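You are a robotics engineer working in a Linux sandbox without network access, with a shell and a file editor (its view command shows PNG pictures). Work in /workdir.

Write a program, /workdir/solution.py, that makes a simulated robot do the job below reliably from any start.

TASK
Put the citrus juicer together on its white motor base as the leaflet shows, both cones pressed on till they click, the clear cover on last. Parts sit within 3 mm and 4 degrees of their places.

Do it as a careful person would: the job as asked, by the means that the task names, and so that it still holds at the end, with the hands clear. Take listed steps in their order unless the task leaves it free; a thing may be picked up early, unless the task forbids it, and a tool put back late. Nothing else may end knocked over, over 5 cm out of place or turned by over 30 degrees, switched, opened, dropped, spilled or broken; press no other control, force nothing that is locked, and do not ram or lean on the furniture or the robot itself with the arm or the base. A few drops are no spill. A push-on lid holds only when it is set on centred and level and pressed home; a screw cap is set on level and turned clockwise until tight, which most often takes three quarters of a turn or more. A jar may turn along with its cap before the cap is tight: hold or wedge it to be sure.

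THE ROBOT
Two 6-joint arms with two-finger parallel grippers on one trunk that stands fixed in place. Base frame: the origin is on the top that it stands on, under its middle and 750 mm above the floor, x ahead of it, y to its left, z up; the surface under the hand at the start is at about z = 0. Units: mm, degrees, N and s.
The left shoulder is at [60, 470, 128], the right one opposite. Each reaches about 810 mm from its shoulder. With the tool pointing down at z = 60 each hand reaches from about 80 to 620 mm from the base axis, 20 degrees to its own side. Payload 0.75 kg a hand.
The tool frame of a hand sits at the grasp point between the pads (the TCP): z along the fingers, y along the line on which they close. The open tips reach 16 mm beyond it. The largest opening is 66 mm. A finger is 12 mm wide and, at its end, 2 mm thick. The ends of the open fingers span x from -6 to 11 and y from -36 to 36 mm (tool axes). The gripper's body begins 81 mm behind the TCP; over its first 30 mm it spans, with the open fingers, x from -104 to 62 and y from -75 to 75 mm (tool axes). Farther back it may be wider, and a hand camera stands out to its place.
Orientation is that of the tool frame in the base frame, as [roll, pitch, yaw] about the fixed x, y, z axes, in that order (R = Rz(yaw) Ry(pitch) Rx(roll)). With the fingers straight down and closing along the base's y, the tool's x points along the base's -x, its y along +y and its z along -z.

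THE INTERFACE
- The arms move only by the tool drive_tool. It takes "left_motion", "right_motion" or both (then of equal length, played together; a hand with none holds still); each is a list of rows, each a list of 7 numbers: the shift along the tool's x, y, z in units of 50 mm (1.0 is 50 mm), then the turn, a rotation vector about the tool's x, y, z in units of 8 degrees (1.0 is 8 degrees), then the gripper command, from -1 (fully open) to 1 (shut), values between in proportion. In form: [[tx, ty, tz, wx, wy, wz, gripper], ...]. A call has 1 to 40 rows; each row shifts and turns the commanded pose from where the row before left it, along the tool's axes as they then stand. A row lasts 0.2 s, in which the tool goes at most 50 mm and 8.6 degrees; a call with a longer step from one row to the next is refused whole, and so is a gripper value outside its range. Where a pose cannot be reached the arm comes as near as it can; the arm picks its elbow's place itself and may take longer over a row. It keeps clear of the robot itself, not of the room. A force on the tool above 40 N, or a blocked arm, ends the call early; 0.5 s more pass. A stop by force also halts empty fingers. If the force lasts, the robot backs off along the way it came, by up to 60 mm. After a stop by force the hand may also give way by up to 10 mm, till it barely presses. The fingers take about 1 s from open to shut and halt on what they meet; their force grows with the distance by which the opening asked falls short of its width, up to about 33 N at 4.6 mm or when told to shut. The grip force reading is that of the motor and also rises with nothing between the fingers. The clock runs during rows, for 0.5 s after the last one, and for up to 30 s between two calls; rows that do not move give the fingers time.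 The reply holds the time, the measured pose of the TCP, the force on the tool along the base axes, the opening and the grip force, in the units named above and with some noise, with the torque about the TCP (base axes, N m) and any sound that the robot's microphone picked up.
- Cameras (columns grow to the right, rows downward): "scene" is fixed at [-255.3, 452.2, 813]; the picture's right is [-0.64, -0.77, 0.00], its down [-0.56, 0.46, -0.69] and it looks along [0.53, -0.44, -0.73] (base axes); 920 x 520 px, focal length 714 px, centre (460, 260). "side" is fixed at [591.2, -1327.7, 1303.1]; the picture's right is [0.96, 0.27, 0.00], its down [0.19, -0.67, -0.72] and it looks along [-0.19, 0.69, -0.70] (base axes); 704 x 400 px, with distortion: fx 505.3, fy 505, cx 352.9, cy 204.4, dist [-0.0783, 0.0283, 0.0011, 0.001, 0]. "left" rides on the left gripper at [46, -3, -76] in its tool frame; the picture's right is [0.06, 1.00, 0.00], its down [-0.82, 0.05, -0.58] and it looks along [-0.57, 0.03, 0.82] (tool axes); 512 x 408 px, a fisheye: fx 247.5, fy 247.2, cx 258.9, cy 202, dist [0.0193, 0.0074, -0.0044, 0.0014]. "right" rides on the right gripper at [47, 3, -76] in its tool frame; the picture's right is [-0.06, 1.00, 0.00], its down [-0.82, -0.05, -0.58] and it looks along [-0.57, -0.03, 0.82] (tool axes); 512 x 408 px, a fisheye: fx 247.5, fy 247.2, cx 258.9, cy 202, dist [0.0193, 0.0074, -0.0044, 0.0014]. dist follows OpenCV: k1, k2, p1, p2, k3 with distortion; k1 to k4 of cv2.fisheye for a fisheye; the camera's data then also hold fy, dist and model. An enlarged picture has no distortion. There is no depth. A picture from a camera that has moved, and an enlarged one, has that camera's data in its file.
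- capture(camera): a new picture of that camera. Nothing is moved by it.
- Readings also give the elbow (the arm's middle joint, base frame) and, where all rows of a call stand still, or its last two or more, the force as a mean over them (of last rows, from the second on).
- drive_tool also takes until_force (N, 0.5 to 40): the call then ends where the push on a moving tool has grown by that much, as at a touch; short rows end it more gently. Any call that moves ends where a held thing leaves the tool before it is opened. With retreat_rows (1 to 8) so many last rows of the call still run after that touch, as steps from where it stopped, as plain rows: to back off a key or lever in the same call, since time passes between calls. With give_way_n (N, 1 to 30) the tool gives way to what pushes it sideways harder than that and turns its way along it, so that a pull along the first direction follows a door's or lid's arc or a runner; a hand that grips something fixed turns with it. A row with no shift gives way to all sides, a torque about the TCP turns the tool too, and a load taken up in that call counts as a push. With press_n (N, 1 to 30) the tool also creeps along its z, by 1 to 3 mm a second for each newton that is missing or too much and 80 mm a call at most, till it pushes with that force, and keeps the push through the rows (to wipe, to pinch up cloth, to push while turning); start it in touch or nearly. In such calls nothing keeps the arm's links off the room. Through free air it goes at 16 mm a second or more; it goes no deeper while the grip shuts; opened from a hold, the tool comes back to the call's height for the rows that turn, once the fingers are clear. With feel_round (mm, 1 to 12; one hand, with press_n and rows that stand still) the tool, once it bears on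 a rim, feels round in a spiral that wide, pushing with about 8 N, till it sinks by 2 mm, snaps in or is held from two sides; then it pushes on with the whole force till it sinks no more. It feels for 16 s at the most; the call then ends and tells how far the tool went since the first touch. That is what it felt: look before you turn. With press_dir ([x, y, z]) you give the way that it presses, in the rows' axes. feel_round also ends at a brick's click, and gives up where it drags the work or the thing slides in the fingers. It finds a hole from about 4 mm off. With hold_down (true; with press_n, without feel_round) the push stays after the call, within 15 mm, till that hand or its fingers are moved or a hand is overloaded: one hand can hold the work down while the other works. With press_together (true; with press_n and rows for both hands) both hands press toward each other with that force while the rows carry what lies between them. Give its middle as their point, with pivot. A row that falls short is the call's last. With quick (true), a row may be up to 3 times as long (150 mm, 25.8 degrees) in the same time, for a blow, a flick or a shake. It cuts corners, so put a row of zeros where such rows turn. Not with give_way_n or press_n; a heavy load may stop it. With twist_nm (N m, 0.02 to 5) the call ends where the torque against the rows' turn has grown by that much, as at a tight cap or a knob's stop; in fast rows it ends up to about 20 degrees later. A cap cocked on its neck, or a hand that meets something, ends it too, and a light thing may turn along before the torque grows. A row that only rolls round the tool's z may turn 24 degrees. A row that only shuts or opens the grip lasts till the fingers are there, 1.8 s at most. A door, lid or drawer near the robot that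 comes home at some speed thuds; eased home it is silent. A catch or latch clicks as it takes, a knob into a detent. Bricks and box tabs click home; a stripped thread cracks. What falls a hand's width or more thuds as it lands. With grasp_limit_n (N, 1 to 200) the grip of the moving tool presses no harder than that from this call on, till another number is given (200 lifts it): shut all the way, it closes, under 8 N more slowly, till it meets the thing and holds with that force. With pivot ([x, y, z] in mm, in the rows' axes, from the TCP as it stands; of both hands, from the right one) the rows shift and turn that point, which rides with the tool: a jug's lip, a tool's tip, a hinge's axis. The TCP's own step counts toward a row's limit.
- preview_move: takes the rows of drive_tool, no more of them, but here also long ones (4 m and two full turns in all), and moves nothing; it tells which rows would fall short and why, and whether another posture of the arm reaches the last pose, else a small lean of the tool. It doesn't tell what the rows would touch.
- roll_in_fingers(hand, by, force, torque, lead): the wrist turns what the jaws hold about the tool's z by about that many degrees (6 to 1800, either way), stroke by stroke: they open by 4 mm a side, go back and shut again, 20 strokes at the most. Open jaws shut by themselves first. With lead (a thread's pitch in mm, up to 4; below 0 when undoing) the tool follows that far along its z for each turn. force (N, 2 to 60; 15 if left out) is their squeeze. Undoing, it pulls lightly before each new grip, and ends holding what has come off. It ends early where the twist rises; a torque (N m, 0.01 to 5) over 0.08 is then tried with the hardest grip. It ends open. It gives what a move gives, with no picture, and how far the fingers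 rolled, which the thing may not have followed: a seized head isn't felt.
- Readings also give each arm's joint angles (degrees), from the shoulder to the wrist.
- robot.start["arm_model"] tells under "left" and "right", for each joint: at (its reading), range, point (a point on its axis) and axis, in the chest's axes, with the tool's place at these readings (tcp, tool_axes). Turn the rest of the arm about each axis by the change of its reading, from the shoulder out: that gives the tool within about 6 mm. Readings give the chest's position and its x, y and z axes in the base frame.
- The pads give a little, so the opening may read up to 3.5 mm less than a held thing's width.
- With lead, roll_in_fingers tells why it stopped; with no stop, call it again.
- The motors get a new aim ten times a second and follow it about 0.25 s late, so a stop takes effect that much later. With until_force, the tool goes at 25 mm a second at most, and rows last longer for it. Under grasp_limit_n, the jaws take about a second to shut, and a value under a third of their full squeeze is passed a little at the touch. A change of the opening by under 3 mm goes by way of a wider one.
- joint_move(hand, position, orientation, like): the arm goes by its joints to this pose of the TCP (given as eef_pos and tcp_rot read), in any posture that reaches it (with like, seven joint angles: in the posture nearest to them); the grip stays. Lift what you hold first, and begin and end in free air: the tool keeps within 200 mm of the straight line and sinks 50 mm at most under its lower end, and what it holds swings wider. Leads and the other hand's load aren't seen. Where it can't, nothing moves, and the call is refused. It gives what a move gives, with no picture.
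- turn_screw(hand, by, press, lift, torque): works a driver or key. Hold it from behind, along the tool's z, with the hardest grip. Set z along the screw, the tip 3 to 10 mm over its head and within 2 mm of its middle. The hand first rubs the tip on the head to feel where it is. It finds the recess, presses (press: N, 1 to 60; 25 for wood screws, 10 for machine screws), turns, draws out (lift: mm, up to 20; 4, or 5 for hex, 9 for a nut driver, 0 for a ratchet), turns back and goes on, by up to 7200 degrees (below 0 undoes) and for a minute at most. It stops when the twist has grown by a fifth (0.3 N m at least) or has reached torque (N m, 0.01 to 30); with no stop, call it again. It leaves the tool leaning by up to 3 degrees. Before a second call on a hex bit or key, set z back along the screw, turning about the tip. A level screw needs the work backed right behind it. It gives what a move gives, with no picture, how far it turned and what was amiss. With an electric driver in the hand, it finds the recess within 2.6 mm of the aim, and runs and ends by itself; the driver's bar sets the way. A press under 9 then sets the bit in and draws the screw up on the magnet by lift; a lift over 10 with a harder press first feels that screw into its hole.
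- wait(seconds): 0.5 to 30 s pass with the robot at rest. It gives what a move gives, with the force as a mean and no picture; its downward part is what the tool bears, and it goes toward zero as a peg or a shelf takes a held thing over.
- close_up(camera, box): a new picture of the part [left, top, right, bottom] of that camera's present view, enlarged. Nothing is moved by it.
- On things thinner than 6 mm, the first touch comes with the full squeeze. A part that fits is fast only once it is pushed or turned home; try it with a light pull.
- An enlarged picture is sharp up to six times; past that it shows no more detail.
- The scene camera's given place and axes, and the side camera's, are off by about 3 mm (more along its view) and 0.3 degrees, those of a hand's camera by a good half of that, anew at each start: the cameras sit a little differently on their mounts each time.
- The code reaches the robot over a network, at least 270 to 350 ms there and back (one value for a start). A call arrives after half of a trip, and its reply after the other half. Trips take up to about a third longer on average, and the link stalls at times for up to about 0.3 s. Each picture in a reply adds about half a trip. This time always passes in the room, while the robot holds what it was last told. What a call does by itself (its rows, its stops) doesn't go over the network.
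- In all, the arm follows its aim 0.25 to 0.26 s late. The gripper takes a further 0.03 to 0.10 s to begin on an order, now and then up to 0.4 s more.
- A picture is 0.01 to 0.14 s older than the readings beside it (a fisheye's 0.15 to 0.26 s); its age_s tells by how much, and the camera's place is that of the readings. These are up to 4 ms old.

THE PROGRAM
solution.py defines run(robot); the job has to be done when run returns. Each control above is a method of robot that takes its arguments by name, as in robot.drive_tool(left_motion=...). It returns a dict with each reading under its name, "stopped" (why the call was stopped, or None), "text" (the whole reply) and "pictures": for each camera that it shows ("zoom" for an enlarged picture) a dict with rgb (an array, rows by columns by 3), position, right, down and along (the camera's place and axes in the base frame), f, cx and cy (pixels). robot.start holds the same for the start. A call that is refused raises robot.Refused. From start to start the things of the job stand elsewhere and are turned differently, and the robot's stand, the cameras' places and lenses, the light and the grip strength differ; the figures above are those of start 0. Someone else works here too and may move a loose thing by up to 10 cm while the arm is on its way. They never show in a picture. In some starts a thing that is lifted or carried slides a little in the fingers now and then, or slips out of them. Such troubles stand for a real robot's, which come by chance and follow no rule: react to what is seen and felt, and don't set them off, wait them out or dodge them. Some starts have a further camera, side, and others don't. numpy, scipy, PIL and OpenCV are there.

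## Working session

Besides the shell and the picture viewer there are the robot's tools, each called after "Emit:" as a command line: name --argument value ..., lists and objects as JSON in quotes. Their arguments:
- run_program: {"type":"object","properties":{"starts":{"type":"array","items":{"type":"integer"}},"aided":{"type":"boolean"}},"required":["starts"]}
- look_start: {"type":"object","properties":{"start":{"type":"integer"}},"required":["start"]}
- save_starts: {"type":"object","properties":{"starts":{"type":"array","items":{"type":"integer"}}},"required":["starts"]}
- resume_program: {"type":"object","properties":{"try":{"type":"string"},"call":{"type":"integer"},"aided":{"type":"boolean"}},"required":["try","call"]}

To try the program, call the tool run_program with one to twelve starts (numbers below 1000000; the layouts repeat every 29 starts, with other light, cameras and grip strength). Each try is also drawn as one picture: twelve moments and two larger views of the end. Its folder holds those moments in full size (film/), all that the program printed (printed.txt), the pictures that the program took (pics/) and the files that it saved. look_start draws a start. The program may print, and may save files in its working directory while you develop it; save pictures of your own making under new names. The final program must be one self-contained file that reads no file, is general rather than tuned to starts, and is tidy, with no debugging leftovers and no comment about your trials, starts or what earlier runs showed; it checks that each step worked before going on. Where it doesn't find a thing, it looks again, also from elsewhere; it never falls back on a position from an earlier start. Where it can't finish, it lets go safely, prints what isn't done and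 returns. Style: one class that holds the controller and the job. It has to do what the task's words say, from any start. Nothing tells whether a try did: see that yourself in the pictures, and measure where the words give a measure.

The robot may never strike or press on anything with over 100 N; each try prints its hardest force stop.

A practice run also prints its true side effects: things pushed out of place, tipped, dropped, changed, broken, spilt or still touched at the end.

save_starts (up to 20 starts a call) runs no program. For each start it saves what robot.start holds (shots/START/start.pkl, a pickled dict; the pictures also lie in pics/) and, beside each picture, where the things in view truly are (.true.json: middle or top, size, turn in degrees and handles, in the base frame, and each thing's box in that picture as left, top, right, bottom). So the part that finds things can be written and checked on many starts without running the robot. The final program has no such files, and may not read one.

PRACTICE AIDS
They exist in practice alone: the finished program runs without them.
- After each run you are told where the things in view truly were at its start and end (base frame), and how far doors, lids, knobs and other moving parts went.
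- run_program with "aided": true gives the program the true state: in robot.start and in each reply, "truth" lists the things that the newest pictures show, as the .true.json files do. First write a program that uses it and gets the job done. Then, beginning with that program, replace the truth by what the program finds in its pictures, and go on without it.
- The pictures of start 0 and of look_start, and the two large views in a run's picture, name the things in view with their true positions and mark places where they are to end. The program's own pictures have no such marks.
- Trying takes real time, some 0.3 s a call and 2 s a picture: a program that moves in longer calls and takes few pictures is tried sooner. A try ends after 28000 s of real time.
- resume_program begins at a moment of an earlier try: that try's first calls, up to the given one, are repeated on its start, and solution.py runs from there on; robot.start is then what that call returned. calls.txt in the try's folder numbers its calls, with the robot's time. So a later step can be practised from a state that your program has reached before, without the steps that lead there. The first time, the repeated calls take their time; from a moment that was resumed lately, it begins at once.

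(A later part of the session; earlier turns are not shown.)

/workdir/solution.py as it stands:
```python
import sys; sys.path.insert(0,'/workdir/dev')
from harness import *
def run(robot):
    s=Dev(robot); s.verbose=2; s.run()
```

Emit:
run_program --starts '[95,96,97,98,99,100,101,102,103,104,105,106]' --aided true

```text
start 95: the program ran to its end; ended at 946 s after 524 calls; force stops 0; side effects: none; picture: runs/037_start95/film.png
truly, at the start (base frame, mm): juicer motor base middle [292.0, 17.0, 29.0], turned -91.0 degrees; drive spindle middle [369.0, -81.0, 48.0], turned 95.0 degrees; juicer jug middle [276.0, 185.0, 30.0], turned -180.0 degrees; pulp strainer middle [251.0, -152.0, 11.0], turned -105.0 degrees; pulp sweep middle [376.0, 339.0, 8.0], turned -176.0 degrees; juicer cover middle [238.0, -348.0, 40.0], turned 31.0 degrees; small juicing cone middle [502.0, -170.0, 17.0], turned 171.0 degrees; large juicing cone middle [430.0, 106.0, 24.0], turned 113.0 degrees; pepper mill knob middle [348.0, 440.0, 9.0], turned 90.0 degrees; mill spring middle [268.0, 420.0, 8.0], turned 90.0 degrees; leaflet middle [588.0, 99.0, 133.0], turned -88.0 degrees; pepper grinder ring middle [363.0, 515.0, 7.0], turned 90.0 degrees; pepper mill foot middle [263.0, 493.0, 10.0], turned 90.0 degrees; pepper mill body middle [283.0, 580.0, 44.0], turned 90.0 degrees; pepper mill head middle [383.0, 603.0, 17.0], turned -90.0 degrees; pepper grinder shaft middle [398.0, 695.0, 69.0], turned -90.0 degrees
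truly, at the end (base frame, mm): juicer motor base middle [291.0, 17.0, 29.0], turned -91.0 degrees; drive spindle middle [291.0, 17.0, 86.0], turned 103.0 degrees; juicer jug middle [307.0, 17.0, 82.0], turned 179.0 degrees; pulp strainer middle [291.0, 18.0, 111.0], turned -91.0 degrees; pulp sweep middle [279.0, 17.0, 112.0], turned -179.0 degrees; juicer cover middle [292.0, 17.0, 156.0], turned 173.0 degrees; small juicing cone middle [291.0, 17.0, 139.0], turned -156.0 degrees; large juicing cone middle [291.0, 17.0, 149.0], turned 112.0 degrees; pepper mill knob middle [348.0, 440.0, 9.0], turned 90.0 degrees; mill spring middle [268.0, 420.0, 8.0], turned 90.0 degrees; pepper mill body middle [283.0, 580.0, 44.0], turned 90.0 degrees; pepper mill foot middle [263.0, 493.0, 10.0], turned 90.0 degrees; pepper grinder ring middle [363.0, 515.0, 7.0], turned 90.0 degrees; pepper mill head middle [383.0, 603.0, 17.0], turned -90.0 degrees; pepper grinder shaft middle [398.0, 695.0, 69.0], turned -90.0 degrees; spinach cannelloni middle [212.0, -672.0, 22.0], turned -91.0 degrees
[278 530s] !! drive_tool None ['heard: snap']
[327 622s] !! drive_tool None ['heard: snap']
[403 758s] TROUBLE the cover sits off centre

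start 96: the program ran to its end; ended at 779 s after 406 calls; force stops 0; side effects: none; picture: runs/037_start96/film.png
truly, at the start (base frame, mm): juicer motor base middle [206.0, -41.0, 29.0], turned 179.0 degrees; drive spindle middle [322.0, -41.0, 48.0], turned 63.0 degrees; juicer jug middle [233.0, 169.0, 30.0], turned 160.0 degrees; pulp strainer middle [197.0, -205.0, 11.0], turned 101.0 degrees; pulp sweep middle [400.0, 192.0, 8.0], turned 82.0 degrees; juicer cover middle [246.0, -435.0, 40.0], turned -125.0 degrees; small juicing cone middle [376.0, -4.0, 17.0], turned -85.0 degrees; large juicing cone middle [373.0, -136.0, 24.0], turned -2.0 degrees; leaflet middle [546.0, -103.0, 133.0], turned -97.0 degrees; mill spring middle [218.0, 370.0, 8.0], turned 90.0 degrees; pepper mill knob middle [298.0, 390.0, 9.0], turned 90.0 degrees; pepper mill foot middle [213.0, 443.0, 10.0], turned 90.0 degrees; pepper grinder ring middle [313.0, 465.0, 7.0], turned 90.0 degrees; pepper mill body middle [233.0, 530.0, 44.0], turned 90.0 degrees
truly, at the end (base frame, mm): juicer motor base middle [206.0, -41.0, 29.0], turned 179.0 degrees; drive spindle middle [205.0, -41.0, 86.0], turned 89.0 degrees; juicer jug middle [219.0, -49.0, 82.0], turned 148.0 degrees; pulp strainer middle [205.0, -41.0, 111.0], turned 128.0 degrees; pulp sweep middle [214.0, -33.0, 112.0], turned 44.0 degrees; juicer cover middle [205.0, -42.0, 156.0], turned -161.0 degrees; small juicing cone middle [205.0, -41.0, 139.0], turned -63.0 degrees; large juicing cone middle [205.0, -41.0, 149.0], turned 69.0 degrees; pepper mill body middle [233.0, 530.0, 44.0], turned 90.0 degrees; pepper grinder ring middle [313.0, 465.0, 7.0], turned 90.0 degrees; pepper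 mill knob middle [298.0, 390.0, 9.0], turned 90.0 degrees; pepper mill foot middle [213.0, 443.0, 10.0], turned 90.0 degrees; pepper mill head middle [333.0, 553.0, 17.0], turned -90.0 degrees; mill spring middle [218.0, 370.0, 8.0], turned 90.0 degrees; pepper grinder shaft middle [348.0, 645.0, 69.0], turned -90.0 degrees; salt grinder shaft middle [348.0, 705.0, 69.0], turned -90.0 degrees
[297 583s] !! drive_tool None ['heard: snap']
[342 664s] !! drive_tool None ['heard: snap']

start 97: the program ran to its end; ended at 829 s after 446 calls; force stops 0; side effects: none; picture: runs/037_start97/film.png
truly, at the start (base frame, mm): juicer motor base middle [280.0, 4.0, 29.0], turned -86.0 degrees; drive spindle middle [382.0, -52.0, 48.0], turned 82.0 degrees; juicer jug middle [274.0, 175.0, 30.0], turned 178.0 degrees; pulp strainer middle [284.0, -194.0, 11.0], turned 2.0 degrees; pulp sweep middle [209.0, 345.0, 8.0], turned -180.0 degrees; juicer cover middle [523.0, -282.0, 40.0], turned -52.0 degrees; small juicing cone middle [399.0, -129.0, 17.0], turned -88.0 degrees; large juicing cone middle [416.0, 81.0, 24.0], turned 76.0 degrees; leaflet middle [594.0, 60.0, 133.0], turned -98.0 degrees; mill spring middle [268.0, 420.0, 8.0], turned 90.0 degrees; pepper mill knob middle [348.0, 440.0, 9.0], turned 90.0 degrees; pepper mill foot middle [263.0, 493.0, 10.0], turned 90.0 degrees; pepper grinder ring middle [363.0, 515.0, 7.0], turned 90.0 degrees; pepper mill body middle [283.0, 580.0, 44.0], turned 90.0 degrees
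truly, at the end (base frame, mm): juicer motor base middle [280.0, 4.0, 29.0], turned -86.0 degrees; drive spindle middle [279.0, 5.0, 86.0], turned 92.0 degrees; juicer jug middle [294.0, 0.0, 82.0], turned 163.0 degrees; pulp strainer middle [279.0, 4.0, 111.0], turned 19.0 degrees; pulp sweep middle [280.0, 16.0, 112.0], turned 89.0 degrees; juicer cover middle [280.0, 4.0, 156.0], turned -12.0 degrees; small juicing cone middle [279.0, 5.0, 139.0], turned -73.0 degrees; large juicing cone middle [279.0, 5.0, 149.0], turned 106.0 degrees; pepper mill knob middle [348.0, 440.0, 9.0], turned 90.0 degrees; pepper mill body middle [283.0, 580.0, 44.0], turned 90.0 degrees; pepper mill foot middle [263.0, 493.0, 10.0], turned 90.0 degrees; pepper grinder ring middle [363.0, 515.0, 7.0], turned 90.0 degrees; pepper mill head middle [383.0, 603.0, 17.0], turned -90.0 degrees; spinach cannelloni middle [212.0, -672.0, 22.0], turned -91.0 degrees; pepper grinder shaft middle [398.0, 695.0, 69.0], turned -90.0 degrees; mill caddy middle [289.0, 725.0, 9.0], turned -90.0 degrees
[89 186s] TROUBLE the jug is no longer where it stood
[315 601s] !! drive_tool None ['heard: snap']
[383 716s] !! drive_tool None ['heard: snap']

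start 98: the program ran to its end; ended at 750 s after 400 calls; force stops 0; side effects: none; picture: runs/037_start98/film.png
truly, at the start (base frame, mm): juicer motor base middle [260.0, 5.0, 29.0], turned -92.0 degrees; drive spindle middle [432.0, 41.0, 48.0], turned 108.0 degrees; juicer jug middle [133.0, 202.0, 30.0], turned -86.0 degrees; pulp strainer middle [222.0, -218.0, 11.0], turned 44.0 degrees; pulp sweep middle [524.0, 349.0, 8.0], turned 108.0 degrees; juicer cover middle [464.0, -405.0, 40.0], turned 118.0 degrees; small juicing cone middle [393.0, -149.0, 17.0], turned -151.0 degrees; large juicing cone middle [333.0, 185.0, 24.0], turned 84.0 degrees; leaflet middle [583.0, -65.0, 133.0], turned -89.0 degrees; mill spring middle [268.0, 420.0, 8.0], turned 90.0 degrees; pepper mill knob middle [348.0, 440.0, 9.0], turned 90.0 degrees; pepper mill foot middle [263.0, 493.0, 10.0], turned 90.0 degrees; pepper grinder ring middle [363.0, 515.0, 7.0], turned 90.0 degrees; pepper mill body middle [283.0, 580.0, 44.0], turned 90.0 degrees; pepper mill head middle [383.0, 603.0, 17.0], turned -90.0 degrees
truly, at the end (base frame, mm): juicer motor base middle [260.0, 5.0, 29.0], turned -92.0 degrees; drive spindle middle [260.0, 5.0, 86.0], turned 101.0 degrees; juicer jug middle [255.0, 19.0, 82.0], turned -72.0 degrees; pulp strainer middle [260.0, 5.0, 111.0], turned 59.0 degrees; pulp sweep middle [268.0, 16.0, 112.0], turned 55.0 degrees; juicer cover middle [261.0, 3.0, 156.0], turned -177.0 degrees; small juicing cone middle [260.0, 5.0, 139.0], turned -129.0 degrees; large juicing cone middle [260.0, 5.0, 149.0], turned 66.0 degrees; pepper mill knob middle [348.0, 440.0, 9.0], turned 90.0 degrees; mill spring middle [268.0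, 420.0, 8.0], turned 90.0 degrees; pepper mill body middle [283.0, 580.0, 44.0], turned 90.0 degrees; pepper mill foot middle [263.0, 493.0, 10.0], turned 90.0 degrees; pepper grinder ring middle [363.0, 515.0, 7.0], turned 90.0 degrees; pepper mill head middle [383.0, 603.0, 17.0], turned -90.0 degrees; pepper grinder shaft middle [398.0, 695.0, 69.0], turned -90.0 degrees; spinach cannelloni middle [212.0, -672.0, 22.0], turned -91.0 degrees
[275 526s] !! drive_tool None ['heard: snap']
[322 613s] !! drive_tool None ['heard: snap']

start 99: the program ran to its end; ended at 737 s after 396 calls; force stops 0; side effects: none; picture: runs/037_start99/film.png
truly, at the start (base frame, mm): juicer motor base middle [204.0, -60.0, 29.0], turned -175.0 degrees; drive spindle middle [326.0, -53.0, 48.0], turned 105.0 degrees; juicer jug middle [304.0, 139.0, 30.0], turned -172.0 degrees; pulp strainer middle [183.0, -222.0, 11.0], turned 95.0 degrees; pulp sweep middle [295.0, 286.0, 8.0], turned 174.0 degrees; juicer cover middle [295.0, -457.0, 40.0], turned 128.0 degrees; small juicing cone middle [364.0, -168.0, 17.0], turned 5.0 degrees; large juicing cone middle [365.0, 16.0, 24.0], turned 103.0 degrees; leaflet middle [528.0, -158.0, 133.0], turned -91.0 degrees; mill spring middle [218.0, 370.0, 8.0], turned 90.0 degrees; pepper mill knob middle [298.0, 390.0, 9.0], turned 90.0 degrees; pepper mill foot middle [213.0, 443.0, 10.0], turned 90.0 degrees; pepper grinder ring middle [313.0, 465.0, 7.0], turned 90.0 degrees; pepper mill body middle [233.0, 530.0, 44.0], turned 90.0 degrees; pepper mill head middle [333.0, 553.0, 17.0], turned -90.0 degrees
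truly, at the end (base frame, mm): juicer motor base middle [204.0, -60.0, 29.0], turned -175.0 degrees; drive spindle middle [204.0, -60.0, 86.0], turned 114.0 degrees; juicer jug middle [219.0, -61.0, 82.0], turned 174.0 degrees; pulp strainer middle [205.0, -60.0, 111.0], turned 94.0 degrees; pulp sweep middle [192.0, -57.0, 112.0], turned 167.0 degrees; juicer cover middle [204.0, -60.0, 156.0], turned -169.0 degrees; small juicing cone middle [204.0, -60.0, 139.0], turned 24.0 degrees; large juicing cone middle [204.0, -60.0, 149.0], turned 101.0 degrees; pepper mill body middle [233.0, 530.0, 44.0], turned 90.0 degrees; pepper grinder ring middle [313.0, 465.0, 7.0], turned 90.0 degrees; pepper mill knob middle [298.0, 390.0, 9.0], turned 90.0 degrees; pepper mill head middle [333.0, 553.0, 17.0], turned -90.0 degrees; pepper mill foot middle [213.0, 443.0, 10.0], turned 90.0 degrees; mill spring middle [218.0, 370.0, 8.0], turned 90.0 degrees; shaft holder middle [348.0, 675.0, 6.0], turned -90.0 degrees; leaflet middle [517.0, 675.0, 133.0], turned -90.0 degrees
[288 538s] !! drive_tool None ['heard: snap']
[342 635s] !! drive_tool None ['heard: snap']

start 100: the program ran to its end; ended at 746 s after 403 calls; force stops 0; side effects: none; picture: runs/037_start100/film.png
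truly, at the start (base frame, mm): juicer motor base middle [217.0, -45.0, 29.0], turned -96.0 degrees; drive spindle middle [334.0, -34.0, 48.0], turned 59.0 degrees; juicer jug middle [229.0, 166.0, 30.0], turned 87.0 degrees; pulp strainer middle [155.0, -240.0, 11.0], turned -53.0 degrees; pulp sweep middle [543.0, 243.0, 8.0], turned -36.0 degrees; juicer cover middle [282.0, -436.0, 40.0], turned 10.0 degrees; small juicing cone middle [356.0, -220.0, 17.0], turned -119.0 degrees; large juicing cone middle [358.0, 49.0, 24.0], turned 63.0 degrees; leaflet middle [545.0, -111.0, 133.0], turned -96.0 degrees; mill spring middle [218.0, 370.0, 8.0], turned 90.0 degrees; pepper mill knob middle [298.0, 390.0, 9.0], turned 90.0 degrees; pepper mill foot middle [213.0, 443.0, 10.0], turned 90.0 degrees; pepper grinder ring middle [313.0, 465.0, 7.0], turned 90.0 degrees; pepper mill body middle [233.0, 530.0, 44.0], turned 90.0 degrees; pepper mill head middle [333.0, 553.0, 17.0], turned -90.0 degrees
truly, at the end (base frame, mm): juicer motor base middle [217.0, -45.0, 29.0], turned -96.0 degrees; drive spindle middle [217.0, -45.0, 86.0], turned 72.0 degrees; juicer jug middle [213.0, -60.0, 82.0], turned 75.0 degrees; pulp strainer middle [217.0, -45.0, 111.0], turned -51.0 degrees; pulp sweep middle [219.0, -57.0, 112.0], turned -75.0 degrees; juicer cover middle [217.0, -46.0, 156.0], turned 51.0 degrees; small juicing cone middle [217.0, -45.0, 139.0], turned -101.0 degrees; large juicing cone middle [217.0, -45.0, 149.0], turned 39.0 degrees; pepper mill body middle [233.0, 530.0, 44.0], turned 90.0 degrees; pepper grinder ring middle [313.0, 465.0, 7.0], turned 90.0 degrees; pepper mill knob middle [298.0, 390.0, 9.0], turned 90.0 degrees; pepper mill head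 middle [333.0, 553.0, 17.0], turned -90.0 degrees; pepper mill foot middle [213.0, 443.0, 10.0], turned 90.0 degrees; mill spring middle [218.0, 370.0, 8.0], turned 90.0 degrees; pepper grinder shaft middle [348.0, 645.0, 69.0], turned -90.0 degrees; salt grinder shaft middle [348.0, 705.0, 69.0], turned -90.0 degrees
[90 181s] TROUBLE the jug is no longer where it stood
[298 558s] !! drive_tool None ['heard: snap']
[348 646s] !! drive_tool None ['heard: snap']

start 101: the program ran to its end; ended at 883 s after 464 calls; force stops 0; side effects: none; picture: runs/037_start101/film.png
truly, at the start (base frame, mm): juicer motor base middle [186.0, -2.0, 29.0], turned -85.0 degrees; drive spindle middle [314.0, -36.0, 48.0], turned 58.0 degrees; juicer jug middle [255.0, 170.0, 30.0], turned -174.0 degrees; pulp strainer middle [158.0, -185.0, 11.0], turned 97.0 degrees; pulp sweep middle [395.0, 334.0, 8.0], turned -99.0 degrees; juicer cover middle [246.0, -372.0, 40.0], turned 73.0 degrees; small juicing cone middle [401.0, -286.0, 17.0], turned -94.0 degrees; large juicing cone middle [425.0, 75.0, 24.0], turned 89.0 degrees; leaflet middle [591.0, 25.0, 133.0], turned -94.0 degrees; mill spring middle [268.0, 420.0, 8.0], turned 90.0 degrees; pepper mill knob middle [348.0, 440.0, 9.0], turned 90.0 degrees; pepper mill foot middle [263.0, 493.0, 10.0], turned 90.0 degrees; pepper grinder ring middle [363.0, 515.0, 7.0], turned 90.0 degrees
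truly, at the end (base frame, mm): juicer motor base middle [186.0, -2.0, 29.0], turned -85.0 degrees; drive spindle middle [187.0, -1.0, 86.0], turned 78.0 degrees; juicer jug middle [202.0, -6.0, 82.0], turned 166.0 degrees; pulp strainer middle [186.0, -3.0, 111.0], turned 96.0 degrees; pulp sweep middle [174.0, -2.0, 112.0], turned -180.0 degrees; juicer cover middle [186.0, -2.0, 156.0], turned 25.0 degrees; small juicing cone middle [187.0, -1.0, 139.0], turned -51.0 degrees; large juicing cone middle [187.0, -1.0, 149.0], turned 63.0 degrees; mill spring middle [268.0, 420.0, 8.0], turned 90.0 degrees; pepper mill knob middle [348.0, 440.0, 9.0], turned 90.0 degrees; pepper mill body middle [283.0, 580.0, 44.0], turned 90.0 degrees; pepper mill foot middle [263.0, 493.0, 10.0], turned 90.0 degrees; pepper grinder ring middle [363.0, 515.0, 7.0], turned 90.0 degrees; pepper mill head middle [383.0, 603.0, 17.0], turned -90.0 degrees; spinach cannelloni middle [212.0, -672.0, 22.0], turned -91.0 degrees; pepper grinder shaft middle [398.0, 695.0, 69.0], turned -90.0 degrees
[79 175s] TROUBLE the jug is no longer where it stood
[132 273s] !! drive_tool stopped in row 8 (left hand): the held thing left the tool; the commanded pose is now the measured one ['stopped in row 8 (left hand): the held thing left the tool; the commanded pose is now the measured one']
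[133 274s] TROUBLE the left arm was stopped (stopped in row 8 (left hand): the held thing left the tool; the commanded pose is now the measured one)
[357 680s] !! drive_tool None ['heard: snap']
[409 772s] !! drive_tool None ['heard: snap']

start 102: the program ran to its end; ended at 707 s after 390 calls; force stops 0; side effects: none; picture: runs/037_start102/film.png
truly, at the start (base frame, mm): juicer motor base middle [262.0, -67.0, 29.0], turned -83.0 degrees; drive spindle middle [421.0, -35.0, 48.0], turned 54.0 degrees; juicer jug middle [256.0, 94.0, 30.0], turned 177.0 degrees; pulp strainer middle [199.0, -244.0, 11.0], turned 163.0 degrees; pulp sweep middle [408.0, 264.0, 8.0], turned -87.0 degrees; juicer cover middle [510.0, -430.0, 40.0], turned -133.0 degrees; small juicing cone middle [270.0, -402.0, 17.0], turned 122.0 degrees; large juicing cone middle [411.0, 45.0, 24.0], turned 107.0 degrees; leaflet middle [585.0, -63.0, 133.0], turned -93.0 degrees; mill spring middle [268.0, 370.0, 8.0], turned 90.0 degrees; pepper mill knob middle [348.0, 390.0, 9.0], turned 90.0 degrees; pepper mill foot middle [263.0, 443.0, 10.0], turned 90.0 degrees; pepper grinder ring middle [363.0, 465.0, 7.0], turned 90.0 degrees
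truly, at the end (base frame, mm): juicer motor base middle [262.0, -67.0, 29.0], turned -83.0 degrees; drive spindle middle [262.0, -67.0, 86.0], turned 68.0 degrees; juicer jug middle [270.0, -81.0, 82.0], turned 122.0 degrees; pulp strainer middle [261.0, -67.0, 111.0], turned 163.0 degrees; pulp sweep middle [250.0, -64.0, 112.0], turned 167.0 degrees; juicer cover middle [261.0, -68.0, 156.0], turned -78.0 degrees; small juicing cone middle [262.0, -67.0, 139.0], turned 166.0 degrees; large juicing cone middle [262.0, -67.0, 149.0], turned 76.0 degrees; pepper mill body middle [283.0, 530.0, 44.0], turned 90.0 degrees; pepper mill foot middle [263.0, 443.0, 10.0], turned 90.0 degrees; pepper mill knob middle [348.0, 390.0, 9.0], turned 90.0 degrees; pepper grinder ring middle [363.0, 465.0, 7.0], turned 90.0 degrees; mill spring middle [268.0, 370.0, 8.0], turned 90.0 degrees; pepper mill head middle [383.0, 553.0, 17.0], turned -90.0 degrees; pepper grinder shaft middle [398.0, 645.0, 69.0], turned -90.0 degrees; mill caddy middle [289.0, 675.0, 9.0], turned -90.0 degrees
[279 509s] !! drive_tool None ['heard: snap']
[330 598s] !! drive_tool None ['heard: snap']

start 103: the program ran to its end; ended at 869 s after 470 calls; force stops 0; side effects: none; picture: runs/037_start103/film.png
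truly, at the start (base frame, mm): juicer motor base middle [258.0, -36.0, 29.0], turned 6.0 degrees; drive spindle middle [373.0, 15.0, 48.0], turned 77.0 degrees; juicer jug middle [233.0, 153.0, 30.0], turned -149.0 degrees; pulp strainer middle [145.0, -214.0, 11.0], turned 69.0 degrees; pulp sweep middle [342.0, 326.0, 8.0], turned -90.0 degrees; juicer cover middle [398.0, -412.0, 40.0], turned 171.0 degrees; small juicing cone middle [326.0, -200.0, 17.0], turned -91.0 degrees; large juicing cone middle [499.0, 300.0, 24.0], turned 92.0 degrees; leaflet middle [580.0, -16.0, 133.0], turned -89.0 degrees; mill spring middle [268.0, 420.0, 8.0], turned 90.0 degrees; pepper mill knob middle [348.0, 440.0, 9.0], turned 90.0 degrees; pepper mill foot middle [263.0, 493.0, 10.0], turned 90.0 degrees; pepper grinder ring middle [363.0, 515.0, 7.0], turned 90.0 degrees; pepper mill body middle [283.0, 580.0, 44.0], turned 90.0 degrees; pepper mill head middle [383.0, 603.0, 17.0], turned -90.0 degrees
truly, at the end (base frame, mm): juicer motor base middle [258.0, -36.0, 29.0], turned 6.0 degrees; drive spindle middle [258.0, -36.0, 86.0], turned 62.0 degrees; juicer jug middle [273.0, -32.0, 82.0], turned -163.0 degrees; pulp strainer middle [258.0, -37.0, 111.0], turned 70.0 degrees; pulp sweep middle [245.0, -34.0, 112.0], turned 167.0 degrees; juicer cover middle [258.0, -37.0, 156.0], turned -133.0 degrees; small juicing cone middle [258.0, -36.0, 139.0], turned -75.0 degrees; large juicing cone middle [258.0, -36.0, 149.0], turned 50.0 degrees; pepper mill body middle [283.0, 580.0, 44.0], turned 90.0 degrees; mill spring middle [268.0, 420.0, 8.0], turned 90.0 degrees; pepper mill knob middle [348.0, 440.0, 9.0], turned 90.0 degrees; pepper mill foot middle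 [263.0, 493.0, 10.0], turned 90.0 degrees; pepper grinder ring middle [363.0, 515.0, 7.0], turned 90.0 degrees; pepper mill head middle [383.0, 603.0, 17.0], turned -90.0 degrees; pepper grinder shaft middle [398.0, 695.0, 69.0], turned -90.0 degrees; spinach cannelloni middle [212.0, -672.0, 22.0], turned -91.0 degrees
[309 575s] !! drive_tool None ['heard: snap']
[325 606s] TROUBLE the large cone is no longer where it stood
[391 736s] !! drive_tool None ['heard: snap']

start 104: the program ran to its end; ended at 716 s after 377 calls; force stops 0; side effects: none; picture: runs/037_start104/film.png
truly, at the start (base frame, mm): juicer motor base middle [243.0, -45.0, 29.0], turned -90.0 degrees; drive spindle middle [358.0, -28.0, 48.0], turned 88.0 degrees; juicer jug middle [269.0, 149.0, 30.0], turned -172.0 degrees; pulp strainer middle [220.0, -211.0, 11.0], turned 94.0 degrees; pulp sweep middle [187.0, 305.0, 8.0], turned 88.0 degrees; juicer cover middle [332.0, -391.0, 40.0], turned 141.0 degrees; small juicing cone middle [347.0, -157.0, 17.0], turned 83.0 degrees; large juicing cone middle [366.0, 31.0, 24.0], turned 93.0 degrees; leaflet middle [540.0, -38.0, 133.0], turned -98.0 degrees; mill spring middle [218.0, 370.0, 8.0], turned 90.0 degrees; pepper mill knob middle [298.0, 390.0, 9.0], turned 90.0 degrees; pepper mill foot middle [213.0, 443.0, 10.0], turned 90.0 degrees; pepper grinder ring middle [313.0, 465.0, 7.0], turned 90.0 degrees; pepper mill body middle [233.0, 530.0, 44.0], turned 90.0 degrees
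truly, at the end (base frame, mm): juicer motor base middle [243.0, -45.0, 29.0], turned -90.0 degrees; drive spindle middle [243.0, -44.0, 86.0], turned 87.0 degrees; juicer jug middle [258.0, -47.0, 82.0], turned 175.0 degrees; pulp strainer middle [242.0, -46.0, 111.0], turned 99.0 degrees; pulp sweep middle [230.0, -45.0, 112.0], turned 180.0 degrees; juicer cover middle [242.0, -46.0, 156.0], turned -177.0 degrees; small juicing cone middle [243.0, -44.0, 139.0], turned 177.0 degrees; large juicing cone middle [243.0, -44.0, 149.0], turned 105.0 degrees; pepper mill body middle [233.0, 530.0, 44.0], turned 90.0 degrees; pepper grinder ring middle [313.0, 465.0, 7.0], turned 90.0 degrees; pepper mill knob middle [298.0, 390.0, 9.0], turned 90.0 degrees; pepper mill head middle [333.0, 553.0, 17.0], turned -90.0 degrees; pepper mill foot middle [213.0, 443.0, 10.0], turned 90.0 degrees; mill spring middle [218.0, 370.0, 8.0], turned 90.0 degrees; pepper grinder shaft middle [348.0, 645.0, 69.0], turned -90.0 degrees; shaft holder middle [348.0, 675.0, 6.0], turned -90.0 degrees
[262 505s] !! drive_tool None ['heard: snap']
[318 607s] !! drive_tool None ['heard: snap']

start 105: the program ran to its end; ended at 901 s after 509 calls; force stops 0; side effects: none; picture: runs/037_start105/film.png
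truly, at the start (base frame, mm): juicer motor base middle [241.0, -1.0, 29.0], turned -3.0 degrees; drive spindle middle [354.0, -28.0, 48.0], turned 88.0 degrees; juicer jug middle [270.0, 165.0, 30.0], turned -179.0 degrees; pulp strainer middle [223.0, -197.0, 11.0], turned 100.0 degrees; pulp sweep middle [320.0, 328.0, 8.0], turned 94.0 degrees; juicer cover middle [266.0, -393.0, 40.0], turned 52.0 degrees; small juicing cone middle [371.0, -127.0, 17.0], turned 68.0 degrees; large juicing cone middle [406.0, 108.0, 24.0], turned 90.0 degrees; leaflet middle [580.0, 20.0, 133.0], turned -99.0 degrees; mill spring middle [268.0, 420.0, 8.0], turned 90.0 degrees; pepper mill knob middle [348.0, 440.0, 9.0], turned 90.0 degrees; pepper mill foot middle [263.0, 493.0, 10.0], turned 90.0 degrees; pepper grinder ring middle [363.0, 515.0, 7.0], turned 90.0 degrees
truly, at the end (base frame, mm): juicer motor base middle [241.0, -1.0, 29.0], turned -3.0 degrees; drive spindle middle [241.0, -1.0, 86.0], turned 99.0 degrees; juicer jug middle [256.0, -5.0, 82.0], turned 163.0 degrees; pulp strainer middle [241.0, -1.0, 111.0], turned 119.0 degrees; pulp sweep middle [250.0, 7.0, 112.0], turned 44.0 degrees; juicer cover middle [240.0, -2.0, 156.0], turned 4.0 degrees; small juicing cone middle [241.0, -1.0, 139.0], turned 92.0 degrees; large juicing cone middle [241.0, -1.0, 149.0], turned 62.0 degrees; pepper mill knob middle [348.0, 440.0, 9.0], turned 90.0 degrees; pepper mill body middle [283.0, 580.0, 44.0], turned 90.0 degrees; mill spring middle [268.0, 420.0, 8.0], turned 90.0 degrees; pepper mill foot middle [263.0, 493.0, 10.0], turned 90.0 degrees; pepper grinder ring middle [363.0, 515.0, 7.0], turned 90.0 degrees; pepper mill head middle [383.0, 603.0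, 17.0], turned -90.0 degrees; spinach cannelloni middle [212.0, -672.0, 22.0], turned -91.0 degrees; pepper grinder shaft middle [398.0, 695.0, 69.0], turned -90.0 degrees
[324 597s] !! drive_tool None ['heard: snap']
[388 706s] !! drive_tool None ['heard: snap']

start 106: the program ran to its end; ended at 885 s after 473 calls; force stops 0; side effects: none; picture: runs/037_start106/film.png
truly, at the start (base frame, mm): juicer motor base middle [213.0, -64.0, 29.0], turned -95.0 degrees; drive spindle middle [390.0, -39.0, 48.0], turned 84.0 degrees; juicer jug middle [218.0, 174.0, 30.0], turned 172.0 degrees; pulp strainer middle [205.0, -236.0, 11.0], turned 90.0 degrees; pulp sweep middle [443.0, 320.0, 8.0], turned -173.0 degrees; juicer cover middle [328.0, -481.0, 40.0], turned 127.0 degrees; small juicing cone middle [346.0, -157.0, 17.0], turned 50.0 degrees; large juicing cone middle [383.0, 71.0, 24.0], turned 102.0 degrees; leaflet middle [557.0, -29.0, 133.0], turned -89.0 degrees; pepper mill knob middle [298.0, 390.0, 9.0], turned 90.0 degrees; mill spring middle [218.0, 370.0, 8.0], turned 90.0 degrees; pepper mill foot middle [213.0, 443.0, 10.0], turned 90.0 degrees; pepper grinder ring middle [313.0, 465.0, 7.0], turned 90.0 degrees; pepper mill body middle [233.0, 530.0, 44.0], turned 90.0 degrees; pepper mill head middle [333.0, 553.0, 17.0], turned -90.0 degrees
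truly, at the end (base frame, mm): juicer motor base middle [213.0, -64.0, 29.0], turned -95.0 degrees; drive spindle middle [213.0, -63.0, 86.0], turned 107.0 degrees; juicer jug middle [227.0, -69.0, 82.0], turned 165.0 degrees; pulp strainer middle [212.0, -65.0, 111.0], turned 117.0 degrees; pulp sweep middle [201.0, -61.0, 112.0], turned 166.0 degrees; juicer cover middle [212.0, -66.0, 156.0], turned -165.0 degrees; small juicing cone middle [213.0, -63.0, 139.0], turned 116.0 degrees; large juicing cone middle [213.0, -63.0, 149.0], turned 81.0 degrees; pepper mill body middle [233.0, 530.0, 44.0], turned 90.0 degrees; pepper grinder ring middle [313.0, 465.0, 7.0], turned 90.0 degrees; pepper mill knob middle [298.0, 390.0, 9.0], turned 90.0 degrees; pepper mill foot middle [213.0, 443.0, 10.0], turned 90.0 degrees; pepper mill head middle [333.0, 553.0, 17.0], turned -90.0 degrees; mill spring middle [218.0, 370.0, 8.0], turned 90.0 degrees; pepper grinder shaft middle [348.0, 645.0, 69.0], turned -90.0 degrees; salt grinder shaft middle [348.0, 705.0, 69.0], turned -90.0 degrees
[139 289s] TROUBLE the strainer is no longer where it stood
[306 606s] !! drive_tool None ['heard: snap']
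[364 708s] !! drive_tool None ['heard: snap']
```

```bash
cd /workdir && cp dev/juicer.py solution.py && cp -r src bak/src_ctx8; for r in runs/037*; do echo $r $(grep "DONE cover" $r/log.txt | cut -d' ' -f3-) '|' $(grep "DONE strainer" $r/log.txt | cut -d' ' -f3-) '|' $(grep "release cover" $r/log.txt | cut -d' ' -f3-); done; grep -c "gate" runs/037_start105/log.txt; grep -E "gate|DONE|TROUBLE|press" runs/037_start105/log.txt | cut -c1-120
```

```text
runs/037_start100 DONE cover est [ -0.8 -0.8 115.9] true [ 0. -1. 116.] 0 | DONE strainer est [ -0.2 0.5 100.1] true [ 0. 0. 100.] 0 | release cover [-0.4 -0.2 -0.2]
runs/037_start101 DONE cover est [ 0.2 0.1 115.9] true [ 0. 0. 116.] 0 | DONE strainer est [ -0. -0.8 100. ] true [ 0. -1. 100.] 0 | release cover [ 0.3 0.1 -0.2]
runs/037_start102 DONE cover est [ 0.1 -0.3 116. ] true [ -1. -1. 116.] 0 | DONE strainer est [-0.8 -0.1 99.9] true [ -1. 0. 100.] 0 | release cover [-0.3 -0.3 0. ]
runs/037_start103 DONE cover est [ 0.7 -0.2 115.9] true [ 0. -1. 116.] 0 | DONE strainer est [ 0.4 0.3 100.4] true [ 1. 0. 100.] 0 | release cover [0.7 0.5 0. ]
runs/037_start104 DONE cover est [ 0.1 -0.7 116. ] true [ -1. -1. 116.] 0 | DONE strainer est [ 0.2 -0.3 100.3] true [ 0. -1. 100.] 0 | release cover [ 0.2 -0.2 1. ]
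runs/037_start105 DONE cover est [ -0.8 -0.6 115.9] true [ -1. -1. 116.] 0 | DONE strainer est [ 1.6 -0. 99.9] true [ 2. 0. 100.] 0 | release cover [-0.5 -0.1 -0.1]
runs/037_start106 DONE cover est [ -0.4 -1.3 116. ] true [ -1. -2. 116.] 0 | DONE strainer est [ -0.4 -0.2 100.1] true [ -1. 0. 100.] 0 | release cover [-0.1 -0.6 0.5]
runs/037_start95 DONE cover est [ 0.7 -1.6 115.9] true [ 1. 0. 116.] 0 | DONE strainer est [ 0.2 -0.1 100.1] true [ 0. 0. 100.] 0 | release cover [ 0.3 -0.6 0.3] release cover [ 0.7 -1.7 0.1]
runs/037_start96 DONE cover est [ -0.4 -1.1 116. ] true [ -1. -1. 116.] 0 | DONE strainer est [ -0.3 0.3 100.1] true [ -1. 0. 100.] 0 | release cover [-0.2 -0. 0.1]
runs/037_start97 DONE cover est [ 0.3 0.1 116. ] true [ 0. 0. 116.] 0 | DONE strainer est [ 1.4 -0.1 100.1] true [ 2. 0. 100.] 0 | release cover [-0.2 0.7 1.1]
runs/037_start98 DONE cover est [ 0.2 -1.3 115.9] true [ 1. -2. 116.] 0 | DONE strainer est [-0.5 -0.2 99.5] true [ 0. 0. 100.] 0 | release cover [ 0.1 -0.5 0.3]
runs/037_start99 DONE cover est [ 0.1 -0.3 115.9] true [ 0. 0. 116.] 0 | DONE strainer est [ -0. 0.1 100. ] true [ 1. 0. 100.] 0 | release cover [0.1 0.6 0.1]
13
[68 145s]   gate 52 calls 13 [241.4   0.3  47.4]
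[82 166s] DONE spindle est [-0.3  2.1 37.7] true [ 0.  1. 38.] 0
[127 247s]   gate 135 calls 5 [239.9   0.6 131. ]
[131 252s]   gate 122 calls 4 [239.6  -0.4 117.9]
[136 261s]   gate 58 calls 5 [240.8   0.2  52.9]
[146 276s] DONE jug est [ 0.5 -1.1 52.1] true [ 0.5  0.1 52. ] 0
[173 336s]   gate 135 calls 5 [238.1  -0.  128.3]
[181 347s]   gate 122 calls 8 [239.1  -0.5 117.9]
[188 356s]   gate 112 calls 7 [240.9  -0.2 108.4]
[229 429s] DONE strainer est [ 1.6 -0.  99.9] true [  2.   0. 100.] 0
[259 486s]   gate 135 calls 8 [240.   -0.9 130.9]
[265 494s]   gate 122 calls 6 [239.7   0.2 117. ]
[278 512s] DONE sweep est [  0.2  -0.1 103.9] true [  0.4   0.7 104. ] 0
[321 592s]   gate 135 calls 15 [239.3  -0.4 129.5]
[333 610s] DONE small cone est [  0.4   0.5 121.8] true [  0.   0. 122.] 0
[376 690s]   gate 138 calls 15 [240.9  -2.8 133.3]
[386 704s]   gate 134 calls 10 [240.   -0.3 128.9]
[396 718s] DONE large cone est [  0.4  -0.5 124.7] true [  0.   0. 125.] 0
[427 785s]   gate 122 calls 9 [239.5  -1.1 116.9]
[508 893s] DONE cover est [ -0.8  -0.6 115.9] true [ -1.  -1. 116.] 0
```

View /workdir/runs/037_start106/film.png

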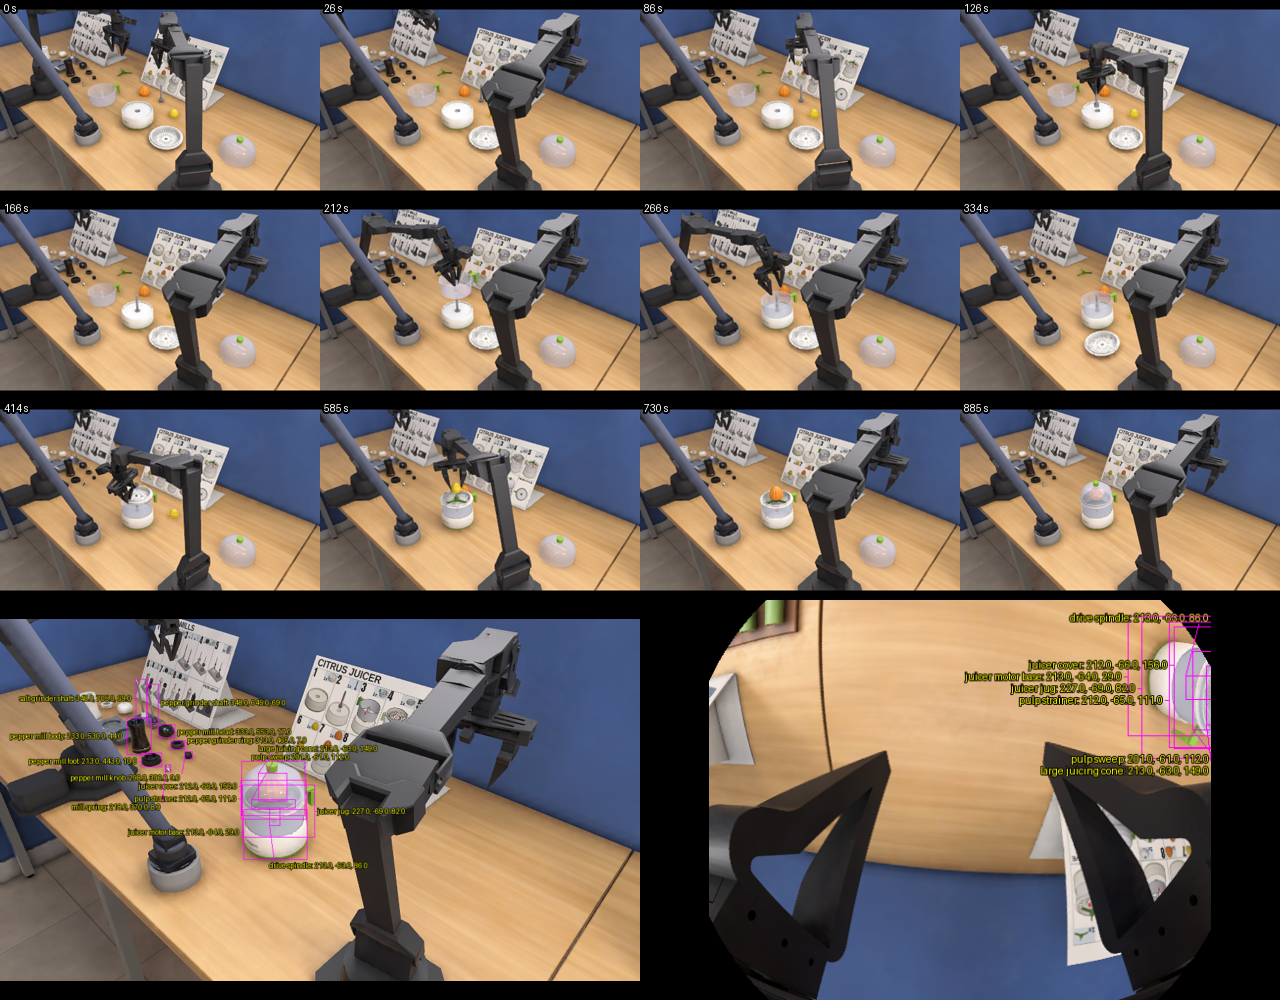

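```bash
cd /workdir && cmp solution.py dev/juicer.py && python3 -m pyflakes solution.py 2>&1 | head; grep -n "open(\|pickle\|truth\|import" solution.py
```

```text
python3.13: No module named pyflakes
6:import itertools
7:from types import SimpleNamespace as Bag
9:import cv2
10:import numpy as np
11:from numpy.linalg import norm
12:from scipy.spatial.transform import Rotation
```

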